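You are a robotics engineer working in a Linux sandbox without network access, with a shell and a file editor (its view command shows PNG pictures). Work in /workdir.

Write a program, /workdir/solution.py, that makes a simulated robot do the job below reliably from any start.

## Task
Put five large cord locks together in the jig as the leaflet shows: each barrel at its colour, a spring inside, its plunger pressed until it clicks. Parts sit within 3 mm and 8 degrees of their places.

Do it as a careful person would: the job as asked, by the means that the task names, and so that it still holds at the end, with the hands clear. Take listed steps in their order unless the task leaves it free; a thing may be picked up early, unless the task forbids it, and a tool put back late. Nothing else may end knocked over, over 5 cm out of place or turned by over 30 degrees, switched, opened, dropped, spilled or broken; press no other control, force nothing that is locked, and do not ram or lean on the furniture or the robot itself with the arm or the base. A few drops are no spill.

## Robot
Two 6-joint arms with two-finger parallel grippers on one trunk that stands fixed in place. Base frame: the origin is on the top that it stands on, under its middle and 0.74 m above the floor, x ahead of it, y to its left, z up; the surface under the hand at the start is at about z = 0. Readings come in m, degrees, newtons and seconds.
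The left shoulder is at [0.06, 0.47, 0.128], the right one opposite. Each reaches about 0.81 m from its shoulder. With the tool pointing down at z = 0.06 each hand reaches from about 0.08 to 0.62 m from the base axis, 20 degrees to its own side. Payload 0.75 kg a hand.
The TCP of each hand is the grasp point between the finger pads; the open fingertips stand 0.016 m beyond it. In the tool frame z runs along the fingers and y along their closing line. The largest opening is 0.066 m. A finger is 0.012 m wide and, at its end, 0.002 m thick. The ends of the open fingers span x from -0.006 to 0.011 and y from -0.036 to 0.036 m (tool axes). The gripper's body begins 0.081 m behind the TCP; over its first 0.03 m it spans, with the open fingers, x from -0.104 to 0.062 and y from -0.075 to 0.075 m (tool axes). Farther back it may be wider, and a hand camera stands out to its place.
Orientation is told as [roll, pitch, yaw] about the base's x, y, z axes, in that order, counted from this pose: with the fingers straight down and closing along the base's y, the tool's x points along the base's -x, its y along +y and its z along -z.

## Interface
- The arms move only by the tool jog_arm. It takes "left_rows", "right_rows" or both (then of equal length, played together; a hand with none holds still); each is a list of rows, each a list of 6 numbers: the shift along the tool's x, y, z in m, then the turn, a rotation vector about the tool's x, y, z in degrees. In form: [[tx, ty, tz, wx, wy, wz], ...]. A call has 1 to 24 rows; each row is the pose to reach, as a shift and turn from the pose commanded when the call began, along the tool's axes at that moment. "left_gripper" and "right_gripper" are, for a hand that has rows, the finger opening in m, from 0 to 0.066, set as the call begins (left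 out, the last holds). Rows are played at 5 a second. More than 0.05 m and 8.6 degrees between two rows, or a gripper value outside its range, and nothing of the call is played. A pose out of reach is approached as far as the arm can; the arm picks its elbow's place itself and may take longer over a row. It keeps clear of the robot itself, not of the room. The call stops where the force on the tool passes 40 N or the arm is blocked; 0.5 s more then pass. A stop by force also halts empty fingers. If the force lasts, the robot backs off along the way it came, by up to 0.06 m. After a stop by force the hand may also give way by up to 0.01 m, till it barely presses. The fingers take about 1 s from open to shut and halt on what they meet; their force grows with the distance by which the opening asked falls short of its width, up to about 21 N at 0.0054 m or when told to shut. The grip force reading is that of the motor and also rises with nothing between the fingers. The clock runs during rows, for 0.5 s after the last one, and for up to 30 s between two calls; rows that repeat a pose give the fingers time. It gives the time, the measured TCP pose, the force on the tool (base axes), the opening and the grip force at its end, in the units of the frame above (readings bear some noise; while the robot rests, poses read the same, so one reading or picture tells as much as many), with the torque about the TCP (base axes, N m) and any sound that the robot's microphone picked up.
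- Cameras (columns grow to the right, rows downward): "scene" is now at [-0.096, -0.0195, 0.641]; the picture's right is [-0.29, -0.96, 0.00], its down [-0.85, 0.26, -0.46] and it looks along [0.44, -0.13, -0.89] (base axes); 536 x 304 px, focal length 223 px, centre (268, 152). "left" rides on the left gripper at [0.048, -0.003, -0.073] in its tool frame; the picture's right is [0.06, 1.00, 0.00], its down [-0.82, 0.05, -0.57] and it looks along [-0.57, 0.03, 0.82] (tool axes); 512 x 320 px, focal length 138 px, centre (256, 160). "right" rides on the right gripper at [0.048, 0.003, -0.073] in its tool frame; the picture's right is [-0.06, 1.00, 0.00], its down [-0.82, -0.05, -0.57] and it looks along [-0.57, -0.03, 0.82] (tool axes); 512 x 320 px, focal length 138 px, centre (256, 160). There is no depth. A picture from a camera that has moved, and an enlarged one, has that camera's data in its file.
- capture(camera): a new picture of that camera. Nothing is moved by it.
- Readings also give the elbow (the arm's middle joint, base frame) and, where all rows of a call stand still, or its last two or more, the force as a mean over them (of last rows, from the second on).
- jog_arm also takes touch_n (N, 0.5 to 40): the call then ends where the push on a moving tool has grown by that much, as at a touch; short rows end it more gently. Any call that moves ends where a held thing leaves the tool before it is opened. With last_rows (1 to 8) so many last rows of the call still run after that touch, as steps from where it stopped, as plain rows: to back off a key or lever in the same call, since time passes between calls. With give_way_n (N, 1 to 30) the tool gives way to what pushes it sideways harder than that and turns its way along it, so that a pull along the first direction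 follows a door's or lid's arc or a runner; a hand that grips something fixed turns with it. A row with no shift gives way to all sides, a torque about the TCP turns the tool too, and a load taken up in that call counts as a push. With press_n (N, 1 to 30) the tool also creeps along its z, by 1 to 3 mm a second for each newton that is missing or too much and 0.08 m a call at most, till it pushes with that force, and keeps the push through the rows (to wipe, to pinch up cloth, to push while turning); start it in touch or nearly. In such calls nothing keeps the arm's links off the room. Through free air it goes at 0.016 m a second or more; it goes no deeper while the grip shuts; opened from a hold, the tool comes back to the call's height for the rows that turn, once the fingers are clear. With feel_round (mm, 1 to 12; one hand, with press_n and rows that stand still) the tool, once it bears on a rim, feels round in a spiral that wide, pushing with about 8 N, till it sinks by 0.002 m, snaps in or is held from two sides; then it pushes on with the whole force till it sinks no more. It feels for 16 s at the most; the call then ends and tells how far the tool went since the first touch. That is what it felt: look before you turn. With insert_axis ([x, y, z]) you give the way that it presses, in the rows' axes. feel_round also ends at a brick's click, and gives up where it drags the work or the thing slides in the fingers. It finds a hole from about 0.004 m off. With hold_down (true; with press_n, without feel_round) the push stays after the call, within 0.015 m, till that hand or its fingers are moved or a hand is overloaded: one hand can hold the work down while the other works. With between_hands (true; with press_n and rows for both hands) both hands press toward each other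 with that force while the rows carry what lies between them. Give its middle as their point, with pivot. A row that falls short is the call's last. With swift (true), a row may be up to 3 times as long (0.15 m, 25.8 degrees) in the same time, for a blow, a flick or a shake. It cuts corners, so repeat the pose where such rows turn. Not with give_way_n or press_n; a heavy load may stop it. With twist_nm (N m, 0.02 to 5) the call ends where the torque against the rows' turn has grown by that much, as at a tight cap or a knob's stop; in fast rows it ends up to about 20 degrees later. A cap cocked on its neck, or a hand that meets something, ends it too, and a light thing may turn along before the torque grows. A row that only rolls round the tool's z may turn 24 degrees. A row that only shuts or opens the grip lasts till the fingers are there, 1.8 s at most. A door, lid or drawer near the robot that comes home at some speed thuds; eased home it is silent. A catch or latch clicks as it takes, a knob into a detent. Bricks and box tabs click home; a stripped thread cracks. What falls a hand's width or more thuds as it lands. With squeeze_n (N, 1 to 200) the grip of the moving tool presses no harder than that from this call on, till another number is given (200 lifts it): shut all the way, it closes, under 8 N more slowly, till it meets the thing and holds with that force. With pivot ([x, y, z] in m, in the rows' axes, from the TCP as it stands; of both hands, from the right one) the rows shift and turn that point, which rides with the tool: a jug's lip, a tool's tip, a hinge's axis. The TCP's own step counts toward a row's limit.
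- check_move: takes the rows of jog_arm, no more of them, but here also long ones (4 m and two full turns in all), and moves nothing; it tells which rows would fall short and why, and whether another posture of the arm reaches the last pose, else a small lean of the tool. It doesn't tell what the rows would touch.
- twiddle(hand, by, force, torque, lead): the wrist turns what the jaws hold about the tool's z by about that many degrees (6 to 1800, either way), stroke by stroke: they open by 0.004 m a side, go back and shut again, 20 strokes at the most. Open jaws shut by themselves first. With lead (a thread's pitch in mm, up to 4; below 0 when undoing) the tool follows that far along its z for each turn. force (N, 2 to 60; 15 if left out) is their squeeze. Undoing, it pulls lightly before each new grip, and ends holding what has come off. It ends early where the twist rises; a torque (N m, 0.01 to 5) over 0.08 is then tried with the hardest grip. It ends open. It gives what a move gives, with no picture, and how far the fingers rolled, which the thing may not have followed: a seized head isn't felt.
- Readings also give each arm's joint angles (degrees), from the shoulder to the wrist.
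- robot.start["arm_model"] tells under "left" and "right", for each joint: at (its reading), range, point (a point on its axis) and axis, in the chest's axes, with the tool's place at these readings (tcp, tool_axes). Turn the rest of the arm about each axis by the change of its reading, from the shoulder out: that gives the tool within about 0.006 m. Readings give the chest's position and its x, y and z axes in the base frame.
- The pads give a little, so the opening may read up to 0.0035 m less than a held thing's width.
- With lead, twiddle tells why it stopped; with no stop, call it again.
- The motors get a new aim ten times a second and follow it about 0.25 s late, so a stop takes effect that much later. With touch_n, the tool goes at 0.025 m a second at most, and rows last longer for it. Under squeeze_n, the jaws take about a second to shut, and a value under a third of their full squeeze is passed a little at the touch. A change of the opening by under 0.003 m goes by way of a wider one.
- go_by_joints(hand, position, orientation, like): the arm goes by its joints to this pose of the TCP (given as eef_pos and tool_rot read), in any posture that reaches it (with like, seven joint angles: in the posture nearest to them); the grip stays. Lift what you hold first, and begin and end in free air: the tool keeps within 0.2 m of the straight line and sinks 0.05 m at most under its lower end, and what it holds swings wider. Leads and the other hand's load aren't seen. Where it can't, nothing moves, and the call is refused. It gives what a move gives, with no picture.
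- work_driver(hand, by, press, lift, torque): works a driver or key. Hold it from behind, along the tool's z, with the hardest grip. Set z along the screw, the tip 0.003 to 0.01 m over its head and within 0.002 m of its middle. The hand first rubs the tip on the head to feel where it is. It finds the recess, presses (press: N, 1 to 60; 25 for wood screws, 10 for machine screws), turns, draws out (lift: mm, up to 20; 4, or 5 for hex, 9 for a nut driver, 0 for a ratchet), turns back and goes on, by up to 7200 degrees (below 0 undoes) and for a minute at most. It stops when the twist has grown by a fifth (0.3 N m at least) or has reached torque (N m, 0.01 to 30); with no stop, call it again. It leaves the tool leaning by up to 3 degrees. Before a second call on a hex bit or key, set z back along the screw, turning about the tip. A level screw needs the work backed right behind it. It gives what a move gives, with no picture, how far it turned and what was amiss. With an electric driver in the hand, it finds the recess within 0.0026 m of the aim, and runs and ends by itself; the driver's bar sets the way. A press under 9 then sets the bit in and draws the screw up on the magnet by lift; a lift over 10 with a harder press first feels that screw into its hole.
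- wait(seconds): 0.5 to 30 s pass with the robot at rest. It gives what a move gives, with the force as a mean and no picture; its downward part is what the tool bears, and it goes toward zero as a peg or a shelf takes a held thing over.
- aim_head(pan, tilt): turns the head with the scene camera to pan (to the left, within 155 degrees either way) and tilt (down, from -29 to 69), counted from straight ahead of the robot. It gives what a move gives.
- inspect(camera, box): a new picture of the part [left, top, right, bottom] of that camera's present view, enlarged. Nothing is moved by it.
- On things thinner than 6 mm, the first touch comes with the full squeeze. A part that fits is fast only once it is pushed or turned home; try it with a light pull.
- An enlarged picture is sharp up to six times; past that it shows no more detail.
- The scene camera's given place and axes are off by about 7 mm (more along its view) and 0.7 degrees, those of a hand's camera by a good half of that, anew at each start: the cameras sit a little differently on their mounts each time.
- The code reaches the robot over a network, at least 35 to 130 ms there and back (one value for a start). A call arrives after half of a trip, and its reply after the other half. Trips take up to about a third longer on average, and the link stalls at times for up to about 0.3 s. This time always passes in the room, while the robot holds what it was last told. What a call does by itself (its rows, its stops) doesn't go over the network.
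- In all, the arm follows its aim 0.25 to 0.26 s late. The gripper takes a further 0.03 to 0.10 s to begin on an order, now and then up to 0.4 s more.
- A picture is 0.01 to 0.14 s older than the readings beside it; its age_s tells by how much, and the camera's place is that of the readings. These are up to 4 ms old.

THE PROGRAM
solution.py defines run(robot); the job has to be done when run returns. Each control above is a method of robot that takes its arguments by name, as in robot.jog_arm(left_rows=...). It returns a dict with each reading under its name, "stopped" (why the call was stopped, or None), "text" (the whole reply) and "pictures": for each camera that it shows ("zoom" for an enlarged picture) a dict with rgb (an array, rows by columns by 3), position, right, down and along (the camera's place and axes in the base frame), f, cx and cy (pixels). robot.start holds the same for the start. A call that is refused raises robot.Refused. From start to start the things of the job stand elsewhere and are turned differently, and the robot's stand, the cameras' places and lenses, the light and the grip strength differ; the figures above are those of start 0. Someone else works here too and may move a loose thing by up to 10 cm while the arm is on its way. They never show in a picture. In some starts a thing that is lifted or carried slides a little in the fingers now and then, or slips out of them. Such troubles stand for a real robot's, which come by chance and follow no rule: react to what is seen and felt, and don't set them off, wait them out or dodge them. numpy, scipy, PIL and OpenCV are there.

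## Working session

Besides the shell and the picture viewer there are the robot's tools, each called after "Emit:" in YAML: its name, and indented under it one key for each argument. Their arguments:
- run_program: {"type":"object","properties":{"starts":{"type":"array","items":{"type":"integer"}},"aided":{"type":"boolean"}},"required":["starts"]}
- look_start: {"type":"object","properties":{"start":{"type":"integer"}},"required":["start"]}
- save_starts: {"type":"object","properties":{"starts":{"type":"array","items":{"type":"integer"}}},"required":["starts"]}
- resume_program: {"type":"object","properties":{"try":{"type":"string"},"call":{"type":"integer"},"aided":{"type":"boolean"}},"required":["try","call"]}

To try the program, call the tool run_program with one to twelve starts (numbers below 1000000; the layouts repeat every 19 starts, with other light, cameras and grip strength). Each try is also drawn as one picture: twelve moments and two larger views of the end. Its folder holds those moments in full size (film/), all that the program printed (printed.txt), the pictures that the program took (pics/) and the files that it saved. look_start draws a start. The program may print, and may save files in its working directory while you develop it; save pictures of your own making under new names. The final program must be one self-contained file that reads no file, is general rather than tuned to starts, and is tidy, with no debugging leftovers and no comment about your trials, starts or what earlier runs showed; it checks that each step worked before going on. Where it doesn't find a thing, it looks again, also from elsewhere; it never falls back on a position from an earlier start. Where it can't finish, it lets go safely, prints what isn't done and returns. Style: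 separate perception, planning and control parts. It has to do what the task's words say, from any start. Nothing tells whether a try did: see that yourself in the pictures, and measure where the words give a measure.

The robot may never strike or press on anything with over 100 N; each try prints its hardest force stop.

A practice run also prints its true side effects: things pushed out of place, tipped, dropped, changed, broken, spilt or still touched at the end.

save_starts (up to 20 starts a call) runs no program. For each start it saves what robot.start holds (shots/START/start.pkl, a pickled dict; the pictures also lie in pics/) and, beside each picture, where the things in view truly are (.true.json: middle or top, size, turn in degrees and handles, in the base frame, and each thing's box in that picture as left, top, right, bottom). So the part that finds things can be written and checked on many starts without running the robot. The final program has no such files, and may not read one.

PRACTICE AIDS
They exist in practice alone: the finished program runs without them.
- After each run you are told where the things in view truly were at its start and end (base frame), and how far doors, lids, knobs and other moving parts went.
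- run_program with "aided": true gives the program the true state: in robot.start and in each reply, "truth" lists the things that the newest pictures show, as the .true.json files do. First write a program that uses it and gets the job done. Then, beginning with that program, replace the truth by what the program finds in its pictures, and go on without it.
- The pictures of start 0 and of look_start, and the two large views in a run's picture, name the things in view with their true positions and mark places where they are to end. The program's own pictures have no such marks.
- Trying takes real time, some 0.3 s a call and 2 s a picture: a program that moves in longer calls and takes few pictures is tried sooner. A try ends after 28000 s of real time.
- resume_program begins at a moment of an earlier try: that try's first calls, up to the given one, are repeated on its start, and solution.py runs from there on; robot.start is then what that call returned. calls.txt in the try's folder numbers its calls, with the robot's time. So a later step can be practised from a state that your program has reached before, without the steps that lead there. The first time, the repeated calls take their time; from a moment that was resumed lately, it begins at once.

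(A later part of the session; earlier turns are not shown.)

```bash
cd /workdir; cat src/70_job.py
```

```text
# ----------------------------------------------------------------------------------
# Planning: the steps of the job and their checks
# ----------------------------------------------------------------------------------

HARDEST_PUSH = 25.0
MOST_TRIES = 10
HEAD_VIEWS = ((0, 60), (20, 55), (-20, 55), (0, 68))
# The hands' first looks: yaw, lean and roll, and how far off and how tilted things may then seem.
HAND_VIEWS = ((0, 0, 0), (-50, -15, 0), (50, 0, 15), (-100, -20, -10), (100, 12, 0), (0, -25, -15))
DOUBTS = ((0.04, 5), (0.025, 3), (0.014, 2))


class Job:
    def __init__(self, robot):
        self.robot = Link(robot)
        self.arms = [Arm(self.robot, side) for side in ("left", "right")]
        self.bench = Bench(self.robot, self.arms)
        self.planner = Planner(self.arms, self.bench)
        self.out, self.upset = list(self.arms), True

    # Getting about

    def above(self, arm, tool):
        return aloft(tool, arm.held, arm.load.shape) if arm.load else aloft(tool)

    def rise(self, arm):
        arm.lift(self.above(arm, arm.tool))

    def travel(self, arm, target, **options):
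        """Bring a hand over a pose, with the other hand out of the way."""
        self.park(but=arm)
        self.out, above = [arm], self.above(arm, target)
        arm.prepare(target)
        arm.land(above, **options)
        arm.learn(above, 1.0)

    def park(self, but=None):
        for arm in [arm for arm in self.out if arm is not but]:
            x, y = arm.chain.shoulder[:2]
            arm.move(flat(x + 0.15, y, 0.25) @ DOWN)
            arm.anchor()
            self.out.remove(arm)

    # Looking round

    def survey(self):
        self.park()
        for angles in HEAD_VIEWS:
            try:
                return self.bench.survey(self.bench.scene(*angles))
            except Trouble as trouble:
                print(f"Looking again: {trouble}.")
        raise Trouble("the jig and its plate can't be found")

    def seek(self, thing):
        """Look for a part from elsewhere: from above with each hand, and then to both sides."""
        thing.pose = None
        for arm, lean in itertools.product(self.arms, (20, -5)):
            aside = 0.15 * np.sign(arm.chain.shoulder[1])
            tool = pose(self.bench.jig.pose[:3, 3] + (0.03, aside, 0.25)) @ DOWN @ swung(lean)
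            if thing.pose is None and self.planner.posture_cost(arm, tool) < 4:
                self.travel(arm, tool, opening=WIDEST)
                self.bench.seek(self.bench.overview(arm))
        for pan in (35, -35):
            if thing.pose is None:
                self.park()
                self.bench.seek(self.bench.scene(pan, 55))
        if thing.pose is None:
            raise Trouble(f"the {thing} isn't in sight")

    def calibrate(self, arm):
        """Look at the base and the plate from several sides."""
        bench, seen = self.bench, 0
        for index, angles in enumerate(HAND_VIEWS):
            with self.attempt():
                self.recover()
                for thing in [bench.plate] * (seen > 1 and index != 4) + [bench.jig]:
                    tool = self.planner.viewpoint(arm, thing, *angles)
                    if tool is not None:
                        self.travel(arm, tool)
                        if seen == 0:
                            bench.see_fingers(arm)
                        bench.see_block(arm, thing, *DOUBTS[min(seen, 2)])
                        bench.refresh()
                        seen += 1
                        break
        if seen < 2:
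            raise Trouble(f"the {arm.side} hand can't get a good look at the jig")

    # Handling a part

    def reach_for(self, thing):
        """Choose a grip and bring that hand over the part; choose anew if it is turned otherwise."""
        for _ in range(3):
            self.bench.refresh()
            plan = self.planner.plan(thing)
            thing.pose = plan.start
            if thing.shape is PLATE and plan.spot is None:
                self.view_pins(plan.arm, plan.grip)
            self.travel(plan.arm, thing.pose @ plan.grip, opening=opening_for(thing.shape))
            self.bench.see_loose(plan.arm, thing, 18 * MM)
            if abs(difference(plan.start, thing.pose)[5]) < 15 * DEG:
                return plan
        raise Trouble(f"it isn't clear how the {thing} is turned")

    def grasp(self, arm, thing, grip):
        hover, opening = (HANDLING[thing.shape].depth + 6) * MM, opening_for(thing.shape)
        for _ in range(3):
            arm.settle(raised(thing.pose @ grip, hover), TIPS, 1.0 * MM, tries=5)
            if not thing.in_jig:
                self.bench.see_loose(arm, thing, 4 * MM)
            if arm.miss(raised(thing.pose @ grip, hover), TIPS) < 1.5 * MM:
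                break
        else:
            raise Trouble(f"the hand doesn't come to rest over the {thing}")
        arm.sink(thing.pose @ grip)
        arm.held = inverse(arm.tool) @ thing.pose
        arm.grip(0.0)
        if not arm.holds(thing.shape):
            arm.grip(opening)
            raise Trouble(f"the fingers missed the {thing}")
        arm.load, arm.origin, thing.pose = thing, None if thing.in_jig else levelled(thing.pose), None

    def take_up(self, arm):
        self.bench.record(arm.load, False)
        arm.load.renew()
        self.rise(arm)
        self.bench.see_load(arm)

    def let_go(self, arm):
        """Open the fingers and lift the hand; gives where the part was left."""
        arm.ease()
        place, opening = arm.tool @ arm.held, opening_for(arm.load.shape)
        for _ in range(3):
            arm.grip(opening)
            if arm.width > opening - 4 * MM:
                break
            arm.glide(raised(arm.tool, 6 * MM))
        arm.load = None
        self.rise(arm)
        return place

    def set_down(self, arm, spot):
        thing = arm.load
        self.travel(arm, spot @ inverse(arm.held))
        with contextlib.suppress(Trouble):
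            self.bench.see_load(arm)
        arm.settle(raised(spot, 8 * MM) @ inverse(arm.held), TIPS, 2 * MM, tries=3)
        arm.sink(raised(spot, -2 * MM) @ inverse(arm.held))
        thing.pose = levelled(self.let_go(arm))

    def unload(self, arm):
        """Lift a hand clear. What it holds stays in the jig if it is in, or else goes on a free spot."""
        arm.note(self.robot.wait(seconds=1))
        if arm.load and (arm.load.in_jig or arm.width < arm.load.shape.size[1] / 2):
            self.let_go(arm)
        else:
            self.rise(arm)
        if arm.load:
            self.set_down(arm, self.planner.resting_place(arm))

    # Putting a part into the jig

    def over_seat(self, arm, height, aside=0.0):
        """The tool's pose that has the held part's foot over its place, so many millimetres high."""
        x, y, _ = arm.load.seat
        return self.bench.jig.pose @ pose((x, y + aside, height * MM)) @ inverse(arm.held)

    def view_pins(self, arm, grip):
        """Measure the base from where the hand will hold the plate, which then hides it."""
        tool = aloft(self.planner.seat_of(self.bench.plate) @ grip)
        poses = [tool @ pose((shift, 0, 0)) for shift in (0.045, 0.02)]
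        self.travel(arm, next((T for T in poses if self.planner.posture_cost(arm, T) < 4), tool),
                    opening=WIDEST)
        self.bench.jig.renew()
        self.bench.see_block(arm, self.bench.jig, 12 * MM, 0.7)

    def approach(self, arm):
        """Carry a part over its place, and find the jig from there."""
        thing, bench = arm.load, self.bench
        mouth = HANDLING[thing.shape].mouth
        if thing.shape is PLATE:
            sides = [self.above(arm, self.over_seat(arm, mouth, aside)) for aside in (-0.05, 0.05)]
            self.travel(arm, min(sides, key=lambda T: self.planner.posture_cost(arm, T)))
            bench.see_load(arm)
            bench.confirm_jig(arm)
        self.travel(arm, self.over_seat(arm, mouth))
        bench.see_load(arm)
        if thing.shape is not PLATE:
            bench.jig.renew()
            bench.see_block(arm, bench.jig, 12 * MM, 0.7, bench.surroundings(thing))

    def align(self, arm):
        """Bring the part's foot to rest just over the mouth of its place; false if it stays off."""
        thing, bench = arm.load, self.bench
        way, foot = HANDLING[thing.shape], oblong(*thing.shape.size[:2] * 0.45, 0)
        run = (way.clear - way.mouth) * MM
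        arm.land(self.over_seat(arm, way.mouth + 10), run)
        arm.learn(self.over_seat(arm, way.mouth + 10), 1.0)
        for _ in range(4):
            arm.settle(self.over_seat(arm, way.mouth + 4), carry(arm.held, foot), 0.8 * way.within * MM, run)
            bench.see_load(arm)
            if thing.shape is not PLATE:
                bench.see_block(arm, bench.jig, 4 * MM, 0.7, bench.surroundings(thing))
            miss = arm.miss(self.over_seat(arm, way.mouth + 4), carry(arm.held, foot))
            if miss < way.within * MM:
                break
        return miss < 2.5 * way.within * MM

    def lower(self, arm, height):
        """Lower the part till its foot is at this height, wiggling it if it sticks; false if it stays."""
        target = self.over_seat(arm, height)
        arm.sink(target)
        for radius in (3 * MM, 5 * MM, 4 * MM):
            if arm.excess(target) > 3.5 * MM:
                if arm.force[2] < arm.FIRM:
                    arm.push(target)
                arm.wiggle(radius)
        return arm.excess(target) < 3.5 * MM

    def enter(self, arm):
        """Bring the part's foot into its place; if it lands on an edge, aim again."""
        thing = arm.load
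        for _ in range(4):
            if self.align(arm) and self.lower(arm, entered(arm)):
                return self.bench.record(thing, True)
            self.rise(arm)
            self.bench.see_load(arm)
        raise Trouble(f"the {thing} doesn't enter its place")

    def press(self, arm):
        """Push a plunger down in small steps until it has clicked, or the push is as hard as may be."""
        target = self.over_seat(arm, HANDLING[PLUNGER].home)
        arm.sink(raised(target, 2 * MM))
        for _ in range(12):
            clicked = arm.load.clicked
            arm.push(target)
            if clicked or arm.force[2] > HARDEST_PUSH or arm.excess(target) < -12 * MM:
                break

    def bring_home(self, arm):
        """Push a part that has entered its place down to its seat, and let go of it."""
        shape = arm.load.shape
        if shape is PLUNGER:
            self.press(arm)
        elif shape is not SPRING:
            self.lower(arm, HANDLING[shape].home)
            if arm.force[2] < arm.FIRM / 2:
                arm.push(self.over_seat(arm, HANDLING[shape].home))
        self.let_go(arm)

    def insert(self, arm):
        self.approach(arm)
        self.enter(arm)
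        self.bring_home(arm)

    def fetch(self, thing):
        """Take a part from the table into the jig, or to a spot from where that is easier."""
        if thing.shape is not PLATE and (thing.pose is None or thing.tries % 3 == 0):
            self.seek(thing)
        plan = self.reach_for(thing)
        self.grasp(plan.arm, thing, plan.grip)
        self.take_up(plan.arm)
        if plan.spot is None:
            self.insert(plan.arm)
            self.check(plan.arm, thing)
        else:
            self.set_down(plan.arm, plan.spot)

    # Checking a part in the jig, and putting it right

    def check(self, arm, thing):
        """Look whether a part sits as it should; the hand is over its place."""
        if thing.shape is SPRING:
            self.travel(arm, self.planner.overhead(arm, carry(self.bench.jig.pose, thing.seat)))
            thing.flaw = self.bench.see_spring(arm, thing)
        else:
            proud = self.bench.see_seated(arm, thing) > 4.5 * MM
            thing.flaw = proud or (thing.shape is PLUNGER and not thing.clicked)
        if not thing.flaw:
            thing.done, thing.pose = True, None

    def mend(self, thing):
        """Look at a part in the jig again, and put it right if it isn't."""
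        handled = self.bench.mate(thing, BARREL) if thing.shape is SPRING else thing
        _, arm, _, grip, _ = min(self.planner.puts(handled), key=cost_of)
        self.travel(arm, self.planner.seat_of(handled) @ grip, opening=opening_for(handled.shape))
        self.check(arm, thing)
        if thing.done:
            return
        if handled is not thing:
            self.travel(arm, self.planner.seat_of(handled) @ grip)
            self.bench.see_seated(arm, handled)
        self.grasp(arm, handled, grip)
        if thing.shape is SPRING:
            self.take_up(arm)
            self.tip(arm, thing.flaw)
            self.insert(arm)
        elif thing.tries % 3 or thing.shape is PLATE or thing.clicked:
            self.bring_home(arm)
        else:
            self.take_up(arm)
            self.set_down(arm, self.planner.resting_place(arm))
            if thing.shape is PLUNGER:
                self.bench.mate(thing, SPRING).done = False

    def tip(self, arm, lean):
        """Tip a barrel against the way that its spring leans, so that this slides into its well."""
        tipped = pose(rotation=turn((0, -lean * 65 * DEG, 0))) @ inverse(arm.held)
        places = turned(flat(0.3, arm.chain.shoulder[1] / 3, 0.18), range(0, 360, 30))
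        place = min(places, key=lambda T: sum(self.planner.posture_cost(arm, T @ tool)
                                              for tool in (tipped, inverse(arm.held))))
        for tool in (inverse(arm.held), tipped, inverse(arm.held)):
            arm.move(place @ tool)

    # The whole job

    @contextlib.contextmanager
    def attempt(self):
        try:
            yield
        except (Trouble, ValueError, cv2.error) as trouble:
            print(f"Again: {trouble}.")
            self.upset = True

    def recover(self):
        """After a step that didn't work: empty the hands and look the table over."""
        if self.upset:
            for arm in self.out:
                self.unload(arm)
            self.survey()
            self.upset = False

    def next_part(self):
        """The first part in the leaflet's order that is still to do and has all that goes under it."""
        for index, part in enumerate(self.bench.parts):
            under = [p for p in self.bench.parts[:index] if p.colour in (None, part.colour)]
            if not part.done and part.tries < MOST_TRIES and all(p.done for p in under):
                return part
        return None

    def assemble(self):
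        self.recover()
        for arm in self.arms:
            self.calibrate(arm)
        for thing in iter(self.next_part, None):
            thing.tries += 1
            with self.attempt():
                self.recover()
                if thing.in_jig:
                    self.mend(thing)
                else:
                    self.fetch(thing)

    def finish(self):
        """Let go of what is held, clear the hands away and tell what isn't done."""
        for _ in range(3):
            with self.attempt():
                for arm in self.out:
                    self.unload(arm)
                self.park()
        undone = [str(part) for part in self.bench.parts if not part.done]
        if len(self.bench.parts) == 1:
            undone.append("the five locks")
        print("Not done: " + ", ".join(undone) + "." if undone else "All five locks are put together.")


def run(robot):
    job = Job(robot)
    try:
        job.assemble()
    except Trouble as trouble:
        print(f"Stopped: {trouble}.")
    finally:
        job.finish()
```

```bash
cd /workdir; ls; ls dev; cat dev/build.sh dev/rec.py dev/x_full.py dev/x_prov.py dev/ed.py dev/sum.py dev/show.py dev/t16.py dev/pano.py dev/views.py; ls runs | tail -30
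```

```text
dev
pics
runs
shots
solution.py
src
start0
a.png
b.png
ba.py
ba_base.py
ba_fing.py
ba_parts.py
ba_plate.py
ba_spring.py
base.py
basek.py
build.sh
det0.py
det1.py
drops.py
ed.py
fake.py
fit0.py
fits_017_start1.pkl
fits_017_start8.pkl
fr.py
kin.py
kinfit.py
lands.py
lay.py
lib.py
m.png
m1.png
m2.png
mont.py
mt.py
ov.py
pano.py
pic.py
plate1.py
plate_ba.pkl
reach.py
rec.py
rect.py
replay.py
show.py
src_019
src_020
src_022
sum.py
t1.py
t10.py
t11.pkl
t11.py
t12.py
t13.py
t14.py
t15.py
t16.py
t2.py
t3.py
t4.py
t5.py
t6.py
t7.py
t8.py
t9.py
tr.py
views.py
x_data.py
x_first.py
x_full.py
x_prov.py
x_spring.py
x_survey.py
#!/bin/bash
# usage: build.sh [extra files...]  -> solution.py
cd /workdir; cat src/[0-7]*.py "$@" > solution.py; python3 -c "import ast;ast.parse(open('solution.py').read())"
# ---- development recorder
import pickle, time, traceback
np.set_printoptions(precision=1, suppress=True, linewidth=200)
class Recorder:
    def __init__(s, robot):
        s.robot, s.start, s.Refused, s.calls = robot, robot.start, robot.Refused, []
    def __getattr__(s, name):
        def call(**k):
            try: r = getattr(s.robot, name)(**k)
            except s.robot.Refused as e:
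                s.calls.append((name, k, ('refused', str(e)))); raise
            q = dict(r); q['pictures'] = {c: {**p, 'rgb': cv2.imencode('.png', np.ascontiguousarray(p['rgb']))[1]} for c, p in r.get('pictures', {}).items()}
            s.calls.append((name, dict(k), q)); return r
        return call
    def save(s):
        pickle.dump((s.start, s.calls), open('log.pkl', 'wb'))
FITS = []
def _overlay(v, shape, T):
    im = ((v.rgb[:, :, ::-1] / 255.) ** 0.8 * 255).astype(np.uint8).copy()
    _, px, _ = v.outline(shape, T)
    for u, k in zip(px, v.shows(px)):
        if abs(u).max() < 1e4: cv2.circle(im, tuple(np.round(u * 8).astype(int)), 4, (0, 255, 0) if k else (0, 0, 255), -1, cv2.LINE_AA, 3)
    return im
_search = search
def search(view, shape, starts, reach, slack, *a, **k):
    f = _search(view, shape, starts, reach, slack, *a, **k)
    if view.joints is not None:
        d = difference(starts[0], f.pose) / spread(1, 1)
        FITS.append(dict(call=len(REC.calls), name=shape.name, q=f.quality, d=d, pose=f.pose, jpg=cv2.imencode('.jpg', _overlay(view, shape, f.pose))[1],
                         place=view.place.copy(), covered=cv2.imencode('.png', view.covered)[1], starts=starts, reach=reach, slack=slack))
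    return f
def _save(s):
    pickle.dump((s.start, s.calls, FITS, NOTES), open('log.pkl', 'wb'))
Recorder.save = _save
NOTES = []
def note(*a): NOTES.append((len(REC.calls), ' '.join(str(x) for x in a)))
_land = Arm.land
def land(self, target, run=0.0, **o):
    _land(self, target, run, **o); d = difference(target, self.tool)
    note('land', self.side[0], (self.tool[:3, 3] - target[:3, 3]) / MM, d[3:] / DEG, 'q', np.round(self.joints / DEG))
Arm.land = land
_glide = Arm.glide
def glide(self, target, *a, **o):
    r = _glide(self, target, *a, **o); d = difference(target, self.tool)
    note('glide', self.side[0], (self.tool[:3, 3] - target[:3, 3]) / MM, d[3:] / DEG, 'F', self.force, 'w', round(self.width / MM, 1)); return r
Arm.glide = glide
_plan = Planner.plan
def plan(self, thing):
    p = _plan(self, thing)
    note('PLAN', thing, p.arm.side, 'cost', round(p.cost, 1), 'lean', round(tilt_of(p.grip @ DOWN) / DEG), 'at', p.start[:2, 3] / MM, '' if p.spot is None else ('spot', p.spot[:2, 3] / MM)); return p
Planner.plan = plan
def record(robot):
    global REC
    REC = Recorder(robot); return REC
_print = print
def print(*a):
    note('PRINT', *a); _print(' '.join(map(str, a))[:110])
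_see_load = Bench.see_load
def see_load(self, arm):
    _see_load(self, arm); h = arm.held
    note('held', carry(h, (0, 0, arm.load.shape.size[2] / 2)) / MM, np.arctan2(h[:2, 2], -h[2, 2]) / DEG)
Bench.see_load = see_load
_wiggle = Arm.wiggle
def wiggle(self, r):
    z = self.tool[:3, 3]; _wiggle(self, r); note('WIGGLE', r, (self.tool[:3, 3] - z) / MM, 'F', self.force)
Arm.wiggle = wiggle
_check = Job.check
def check(self, arm, thing):
    _check(self, arm, thing); note('SEATED', thing, thing.done, thing.flaw, 'clicked' if thing.clicked else '')
Job.check = check
_seated = Bench.see_seated
def see_seated(self, arm, thing):
    g = _seated(self, arm, thing); note('gap', thing, round(g / MM, 1)); return g
Bench.see_seated = see_seated
_print2 = print
def print(*a):
    t = traceback.format_exc()
    if 'Trouble' not in t.splitlines()[-1] and 'NoneType: None' not in t: note(t)
    _print2(*a)
_run = run
def run(robot):
    robot = record(robot)
    try: _run(robot)
    except Exception:
        note(traceback.format_exc()); _print2(traceback.format_exc()[-150:])
    robot.save()
# provoking hooks: every recovery path once
import collections
COUNT = collections.Counter()
def idx(job, t): return job.bench.parts.index(t) if t is not None and int(abs(job.robot.start['left_eef_pos'][0]) * 1e4) % 3 == 0 else -1
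def mode(job): return int(abs(job.robot.start['left_eef_pos'][0]) * 1e4) % 2
_check3 = Job.check
def check(self, arm, thing):
    _check3(self, arm, thing); i = idx(self, thing); COUNT['c', i] += 1
    if COUNT['c', i] <= {0: 3, 4: 2}.get(i, 0):
        note('FORCED FLAW', thing); 
        if thing.done: self.bench.see_seated(arm, thing)
        thing.done, thing.flaw = False, True
Job.check = check
_press = Job.press
def press(self, arm):
    i = idx(self, arm.load); COUNT['p', i] += 1
    if COUNT['p', i] <= {11: 1, 13: 2}.get(i, 0):
        note('NO PRESS', arm.load); arm.sink(self.over_seat(arm, 40)); return
    _press(self, arm)
Job.press = press
_over = Job.over_seat
def over_seat(self, arm, height, aside=0.0):
    i = idx(self, arm.load)
    if i not in (7, 9) or arm.load.tries > 0: return _over(self, arm, height, aside)
    x, y, _ = arm.load.seat; s = 1 if i == 7 else -1
    return self.bench.jig.pose @ pose((x - s * 2 * MM, y, (height + 1) * MM), turn((0, s * 16 * DEG, 0))) @ inverse(arm.held)
Job.over_seat = over_seat
_fetch = Job.fetch
def fetch(self, thing):
    global BLIND
    i = idx(self, thing); BLIND = i == 12
    if thing.tries == 1 and i in (3, 8, 12, 14):
        was = thing.pose; thing.pose = None; note('HIDDEN', thing)
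        self.seek(thing); note('FOUND', thing, (thing.pose[:2, 3] - was[:2, 3]) / MM)
    _fetch(self, thing)
Job.fetch = fetch
_seek = Bench.seek
def seek(self, view):
    if view.joints is None or not BLIND: _seek(self, view)
    note('SEEK', 'scene' if view.joints is None else 'hand', [str(p) for p in self.parts if not p.in_jig and p.pose is None])
Bench.seek = seek
def sub(p,a,b,cnt=1):
    p='/workdir/src/'+p; s=open(p).read(); assert a in s,(p,a); open(p,'w').write(s.replace(a,b,cnt))
def between(p,a,b,new):
    p='/workdir/src/'+p; s=open(p).read(); i=s.index(a); j=s.index(b,i) if b else len(s); open(p,'w').write(s[:i]+new+s[j:])
# usage: sum.py NNN  -> one digest per run
import sys,pickle,glob,numpy as np,collections,re
for d in sorted(glob.glob(f'/workdir/runs/{sys.argv[1]}*'),key=lambda d:int(d.split('start')[1].split('_')[0])):
    try: start,calls,fits,notes=pickle.load(open(d+'/log.pkl','rb'))
    except Exception as e: print(d,e); continue
    q=collections.defaultdict(list)
    for f in fits: q[f['name']].append((round(float(f['q']),2),f['call']))
    print(d.split('/')[-1],len(calls),'minq',' '.join(f"{k[:4]}:{min(v)[0]}@{min(v)[1]}" for k,v in q.items()))
    ev=[]
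    for c,t in notes:
        if t.startswith('PRINT') or 'Traceback' in t: ev.append(f'{c} {t[-130:] if "Traceback" in t else t[6:90]}')
        if t.startswith('SEATED') and ' True' not in t.replace('False True',''): ev.append(f'{c} {t}')
        if t.startswith('WIGGLE'): ev.append(f'{c} '+' '.join(t.split()))
        if t.startswith('missing') and len(t)>11: ev.append(t)
        m=re.match(r'PLAN (.*) cost (\S+) lean (\d+)',t)
        if m and float(m[2])>3: ev.append(f'{c} {m[1]} cost {m[2]} lean {m[3]}'+(' relay' if 'spot' in t else ''))
    snd=[(i,r['heard']) for i,(n,k,r) in enumerate(calls,1) if isinstance(r,dict) and 'heard' in r]
    F=max(np.linalg.norm(r[s+'_wrist_force']) for n,k,r in calls if isinstance(r,dict) and 'left_wrist_force' in r for s in('left','right'))
    print('   ',collections.Counter(s for i,s in snd).most_common(),[x for x in snd if x[1]!='snap'],'Fmax',round(F))
    for e in ev: print('   ',e)
# usage: show.py run [from to]   prints the log;  show.py run from to pics -> montage of the fits
import sys,pickle,glob,cv2,numpy as np
sys.path.insert(0,'/workdir/dev'); from mont import mont
np.set_printoptions(precision=1,suppress=True,linewidth=200)
d=sorted(glob.glob(f'/workdir/runs/*{sys.argv[1]}'))[-1]
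start,calls,fits,notes=pickle.load(open(d+'/log.pkl','rb'))
a,b=(int(sys.argv[2]),int(sys.argv[3])) if len(sys.argv)>3 else (0,9999)
if len(sys.argv)>4:
    F=[f for f in fits if a<=f['call']<=b and (sys.argv[4]=='pics' or f['name'] in sys.argv[4])]
    s=0.75 if len(F)>9 else 1
    cv2.imwrite('/workdir/dev/m.png',mont([cv2.resize(cv2.imdecode(f['jpg'],1),None,fx=s,fy=s,interpolation=cv2.INTER_AREA) for f in F],4 if s<1 else 3,[f"{f['call']} {f['name']} {f['q']:.2f}" for f in F]))
else:
    L=[(c,1,t) for c,t in notes]+[(f['call'],0,f"  fit {f['name']} {f['q']:.2f} {f['d']}") for f in fits]
    for c,_,t in sorted(L,key=lambda l:l[:2]):
        if a<=c<=b: print(c,' '.join(t.split()).replace('[ ','[').replace(' ]',']'))
# first survey of a run, offline: candidates of the block search
exec(open('/workdir/dev/views.py').read())
def pano(calls,c):
    T=[dict(calls[i][2]['pictures']['zoom']) for i in range(c-12,c)]
    for t in T: t['rgb']=cv2.imdecode(t['rgb'],1)
    rgb=np.vstack([np.hstack([t['rgb'] for t in T[4*r:4*r+4]]) for r in range(3)])
    return View({**T[0],'rgb':rgb},Rig())
def panos(calls):
    s=[i+1 for i,(n,k,r) in enumerate(calls) if n=='inspect' and k['camera']=='scene']; return s[11::12]
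if __name__=='__main__':
    start,calls,fits,notes=load(sys.argv[1]); v=pano(calls,panos(calls)[int(sys.argv[2])]); S=Survey(v)
    _s=search
    def search(view,shape,starts,*a,**k):
        f=_s(view,shape,starts,*a,**k); print(shape.name,f.pose[:3,3]/MM,round(yaw_of(f.pose)/DEG),'%.2f'%f.quality); return f
    b=S.block(BASE); im=draw(v,BASE,b.pose)
    p=S.block(PLATE); im=draw(v,PLATE,p.pose,img=im,col=(255,0,255))
    c=v.pixels(np.array([0.25,0,0])).astype(int); cv2.imwrite('/workdir/dev/m.png',im[max(c[1]-330,0):c[1]+270,c[0]-550:c[0]+550])
exec(open('/workdir/dev/lib.py').read())
def panos(run):
    s,c,f,n=pickle.load(open(f'/workdir/runs/{run}/log.pkl','rb')); out=[]
    for i,(nm,k,r) in enumerate(c):
        if nm=='inspect' and k['camera']=='scene' and k['box'][:2]==[0,38] and i+12<=len(c):
            ps=[x[2]['pictures']['zoom'] for x in c[i:i+12]]; im=[cv2.imdecode(p['rgb'],1) for p in ps]
            tr={}
            for x in c[i:i+12]:
                for t in x[2].get('truth',[]): tr[(t['name'],tuple(t['centre']))]=t
            out.append((i+1,{**ps[0],'rgb':np.vstack([np.hstack(im[j:j+4]) for j in (0,4,8)])},list(tr.values())))
    return out
# the hand-camera views of recorded runs, with their first fit's data
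exec(open('/workdir/dev/lib.py').read())
def load(run):
    return pickle.load(open(glob.glob(f'/workdir/runs/*{run}')[-1]+'/log.pkl','rb'))
def view_of(calls,f):
    p=dict(calls[f['call']-1][2]['pictures']['zoom']); p['rgb']=cv2.imdecode(p['rgb'],1)
    v=View(p,Fixed(f['place']),np.zeros(6)); v.covered=cv2.imdecode(f['covered'],0); return v
019_start16
019_start3
019_start6
019_start7
019_start8
019_start9
020_start12
020_start17
020_start18
020_start6
020_start7
020_start8
021_start38
021_start39
021_start40
021_start42
021_start43
021_start47
022_start57
022_start58
022_start59
022_start60
022_start61
022_start62
022_start63
022_start64
022_start65
022_start66
022_start67
022_start68
```

```bash
cd /workdir; cat dev/lib.py dev/drops.py dev/fake.py; python3 dev/drops.py 022; ls runs/022_start61 runs/022_start61/film; nproc; df -h /workdir | tail -1
```

```text
import glob,pickle,sys,time
for f in sorted(glob.glob('/workdir/src/[0-7]*.py')): exec(open(f).read())
sys.path.insert(0,'/workdir/dev'); from mont import mont
np.set_printoptions(precision=2,suppress=True,linewidth=200)
class Fixed:
    def __init__(s,T): s.T=T
    def place(s,*a): return s.T
def mkview(l,rig=None):
    R=l['read']; pic=dict(rgb=l['rgb'],f=l['f'],cx=l['c'][0]+.5,cy=l['c'][1]+.5,position=R[:3,3],right=R[:3,0],down=R[:3,1],along=R[:3,2])
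    return View(pic,rig or Fixed(l['place']),l.get('joints'))
def draw(v,shape,T,s=1,img=None,col=(0,255,0),gamma=0.7):
    im=cv2.resize(((v.rgb[:,:,::-1]/255.)**gamma*255).astype(np.uint8),None,fx=s,fy=s,interpolation=cv2.INTER_CUBIC) if img is None else img
    _,px,_=v.outline(shape,T); sh=v.shows(px)
    for u,k in zip((px+0.5)*s-0.5,sh):
        if abs(u).max()<1e4: cv2.circle(im,tuple(np.round(u*8).astype(int)),5,col if k else (0,0,255),-1,cv2.LINE_AA,3)
    return im
def bundle(views,Ts,make,th,free,scales=(3,2,1.5,1,1,1),faint=5,slack=spread(10,1.0),guess=None,per=None):
    th=dict(th); T0=list(guess or Ts); Ts=list(Ts); W=np.diag(slack**-2.)
    for sc in scales:
      for rep in range(3):
        A=np.eye(len(free))*1; b=np.zeros(len(free)); keep=[]; rs=[]
        def shapes(i):
            mk=(lambda t:make(t,per[i])) if per else make
            S=mk(th); Ds=[]
            for k in free:
                for e in (0.003,-0.003):
                    S2=mk({**th,k:th[k]+e})
                    if len(S2.points)==len(S.points): break
                Ds.append((S2.points-S.points)/e)
            return S,Ds
        if not per: S,Ds=shapes(0)
        for i,(v,T) in enumerate(zip(views,Ts)):
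            if per: S,Ds=shapes(i)
            seen=S.seen(carry(inverse(T),v.place[:3,3])); P,uv,n=v.outline(S,T); ok=v.shows(uv); P,uv,n=P[ok],uv[ok],n[ok]
            J=v.motion(T,P,n); D=np.array([(J[:,:3]*d[seen][ok]).sum(1) for d in Ds]).T
            pos,st=v.steps(uv,n,int(3*sc+1)); st=st**2/(st**2+faint**2)
            w=st*np.exp(-0.5*(pos/sc)**2); tot=w.sum(1); mu=(w*pos).sum(1)/(tot+1e-9); wt=tot/(tot+0.2)/sc**2
            H=np.linalg.inv(J.T@(J*wt[:,None])+W); g=J.T@(wt*mu)-W@difference(T0[i],T); B=J.T@(D*wt[:,None])
            A+=D.T@(D*wt[:,None])-B.T@H@B; b+=D.T@(wt*mu)-B.T@H@g; keep.append((H,g,B)); rs.append(mu[tot>0.3])
        d=np.linalg.solve(A,b)
        for k,x in zip(free,d): th[k]+=x
        Ts=[T@nudge(H@(g-B@d)) for T,(H,g,B) in zip(Ts,keep)]
      print(sc,round(np.concatenate(rs).std(),3),{k:round(float(th[k]),2) for k in free})
    print('sd',np.sqrt(np.diag(np.linalg.inv(A))))
    return Ts,th
def load12(tag,dirs=('runs/012_start1','runs/012_start8')):
    out=[]
    for d in dirs:
        L,st,fl,TR=pickle.load(open('/workdir/'+d+'/log.pkl','rb')); rigs={}
        for s in fl: rigs[s]=Rig(Chain(st,s)); rigs[s].flaws=fl[s]
        out+=[(mkview(l,rigs[l['side']]),l,d) for l in L if any(t in l['tag'] for t in tag.split(','))]
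    return out
def crop(im,v,T,s,size=260,z=0.016):
    c=((v.pixels(carry(T,(0,0,z)))+.5)*s).astype(int); im=cv2.copyMakeBorder(im,size,size,size,size,0); c=np.clip(c,0,np.array(im.shape[1::-1])-2*size)
    return im[c[1]+size//2:c[1]+size//2+size,c[0]+size//2:c[0]+size//2+size]
def load13(s):
    whole,tiles,tr=pickle.load(open(f'/workdir/runs/013_start{s}/log.pkl','rb'))
    img=np.zeros((304*4,536*4,3),np.uint8)
    for b,p in tiles: img[b[1]*4:b[3]*4,b[0]*4:b[2]*4]=p['rgb']
    b,p=tiles[0]; pic=dict(p,rgb=img[160:160+912],cx=p['cx']+b[0]*4,cy=p['cy'])
    st=pickle.load(open(f'/workdir/shots/{s%19}/start.pkl','rb'))
    import json
    TR=list(tr)
    for f in glob.glob(f'/workdir/shots/{s%19}/pics/*.true.json'):
        for t in json.load(open(f))['things']:
            if not any(u['centre']==t['centre'] for u in TR): TR.append(t)
    return View(pic,Rig()),TR
S13=(19,20,22,23,26,28,29,31,33,37)
# for each spring drop: true offset from the barrel (along, across), foot height at release, tilt before and after
exec(open('/workdir/dev/views.py').read())
import re
rows=[]
for d in sorted(glob.glob(f'/workdir/runs/{sys.argv[1]}_*')):
    s,c,F,n=pickle.load(open(d+'/log.pkl','rb')); seen=set()
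    for f in F:
        if f['name']!='spring' or f['pose'][2,3]>0.03 or f['pose'][2,3]<0.015 or f['call'] in seen: continue
        seen.add(f['call']); call=f['call']; seat=f['pose']
        after=[x for x in c[call-1][2]['truth'] if 'spring' in x['name'] and 0.045>x['centre'][2]>0.02 and norm(np.array(x['centre'][:2])-seat[:2,3])<0.018]
        g=([None]+[g for g in F if g['call']<call and g['name']=='spring'])[-1]
        if g is None: continue
        tr=c[g['call']-1][2]['truth']; sp=[x for x in tr if 'spring' in x['name'] and x['centre'][2]>0.05]
        if not sp or not after: continue
        sp=sp[0]; bs=[x for k in range(g['call']-1,call) for x in c[k][2].get('truth',[]) if 'barrel' in x['name'] and norm(np.array(x['centre'][:2])-sp['centre'][:2])<0.01]
        side=[k for k in('left','right') if c[g['call']-1][1]['camera']==k][0]
        k=[k for k in range(g['call'],call) if side+'_gripper' in c[k][1]][0]
        move=np.array(c[k][2][side+'_eef_pos'])-[x[2] for x in c[:g['call']] if side+'_eef_pos' in x[2]][-1][side+'_eef_pos']
        p=np.array(sp['centre'])+move; off=(p-bs[0]['centre'])/MM
        tag=[t for cc,t in n if t.startswith('EXP') and cc<call][-1:]
        rows.append((d.split('_')[-1],call,side[0],off[1],off[0],p[2]/MM-7.5,sp['tilt'],after[0]['tilt'],tag))
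for r in sorted(rows,key=lambda r:abs(r[3])):
    if r[7]>3 or len(sys.argv)>2: print('%s %d %s along %.1f across %.1f foot %.1f tilt %d -> %d %s'%r)
A=np.array([r[3:8] for r in rows]); print(len(A),'mean',A.mean(0),'std',A.std(0)); ok=A[A[:,4]<=3]; print('ok along',np.sort(abs(ok[:,0]))[-12:],'across',np.sort(abs(ok[:,1]))[-8:],'foot',np.sort(ok[:,2])[-8:])
# runs solution.py against a kinematic stand-in without pictures, only to catch slips of the pen up to the first picture
import sys,pickle,glob,cv2,numpy as np
start,calls,fits,notes=pickle.load(open('/workdir/runs/019_start3/log.pkl','rb'))
G={'__name__':'sol'}; exec(open('/workdir/solution.py').read(),G)
tiles=[c for c in calls if c[0]=='inspect']; last=[c[2] for c in calls if c[0]=='go_by_joints'][1]
class R:
    class Refused(Exception): pass
    def __init__(s): s.start=start; s.i=0; s.n=0
    def __getattr__(s,n):
        def call(**k):
            s.n+=1
            if s.n>120: raise SystemExit('end')
            if n=='inspect':
                r=dict(tiles[s.i%12 if k['camera']=='scene' else 12][2]); s.i+=k['camera']=='scene'
                r['pictures']={c:{**p,'rgb':cv2.imdecode(p['rgb'],1)} for c,p in r['pictures'].items()}; return r
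            return dict(last,pictures={})
        return call
G['Recorder'].save=lambda s:None
try: G['run'](R())
finally:
    for c,t in G['NOTES']:
        if 'Traceback' in t: print(t)
start57 338 r along 0.2 across -0.9 foot 43.7 tilt 1 -> 21 []
start65 570 r along -1.5 across -1.4 foot 40.0 tilt 3 -> 25 []
start68 320 l along 1.5 across -0.1 foot 42.1 tilt 1 -> 20 []
55 mean [-0.07  0.09 43.05  1.24  1.2 ] std [1.25 1.06 1.52 0.85 5.02]
ok along [1.5 1.5 1.6 1.9 2.1 2.2 2.2 2.5 2.6 2.6 2.8 3.1] across [1.4 1.5 1.5 1.6 1.7 2.3 2.6 3.3] foot [44.6 44.8 45.2 45.3 45.4 45.5 45.6 46. ]
runs/022_start61:
calls.txt
film
film.png
log.pkl
pics
printed.txt
solution.py

runs/022_start61/film:
00_0s.png
01_53s.png
02_97s.png
03_173s.png
04_270s.png
05_383s.png
06_552s.png
07_759s.png
08_986s.png
09_1217s.png
10_1422s.png
11_1588s.png
2
/dev/vda        252G  6.2G   75G   8% /
```

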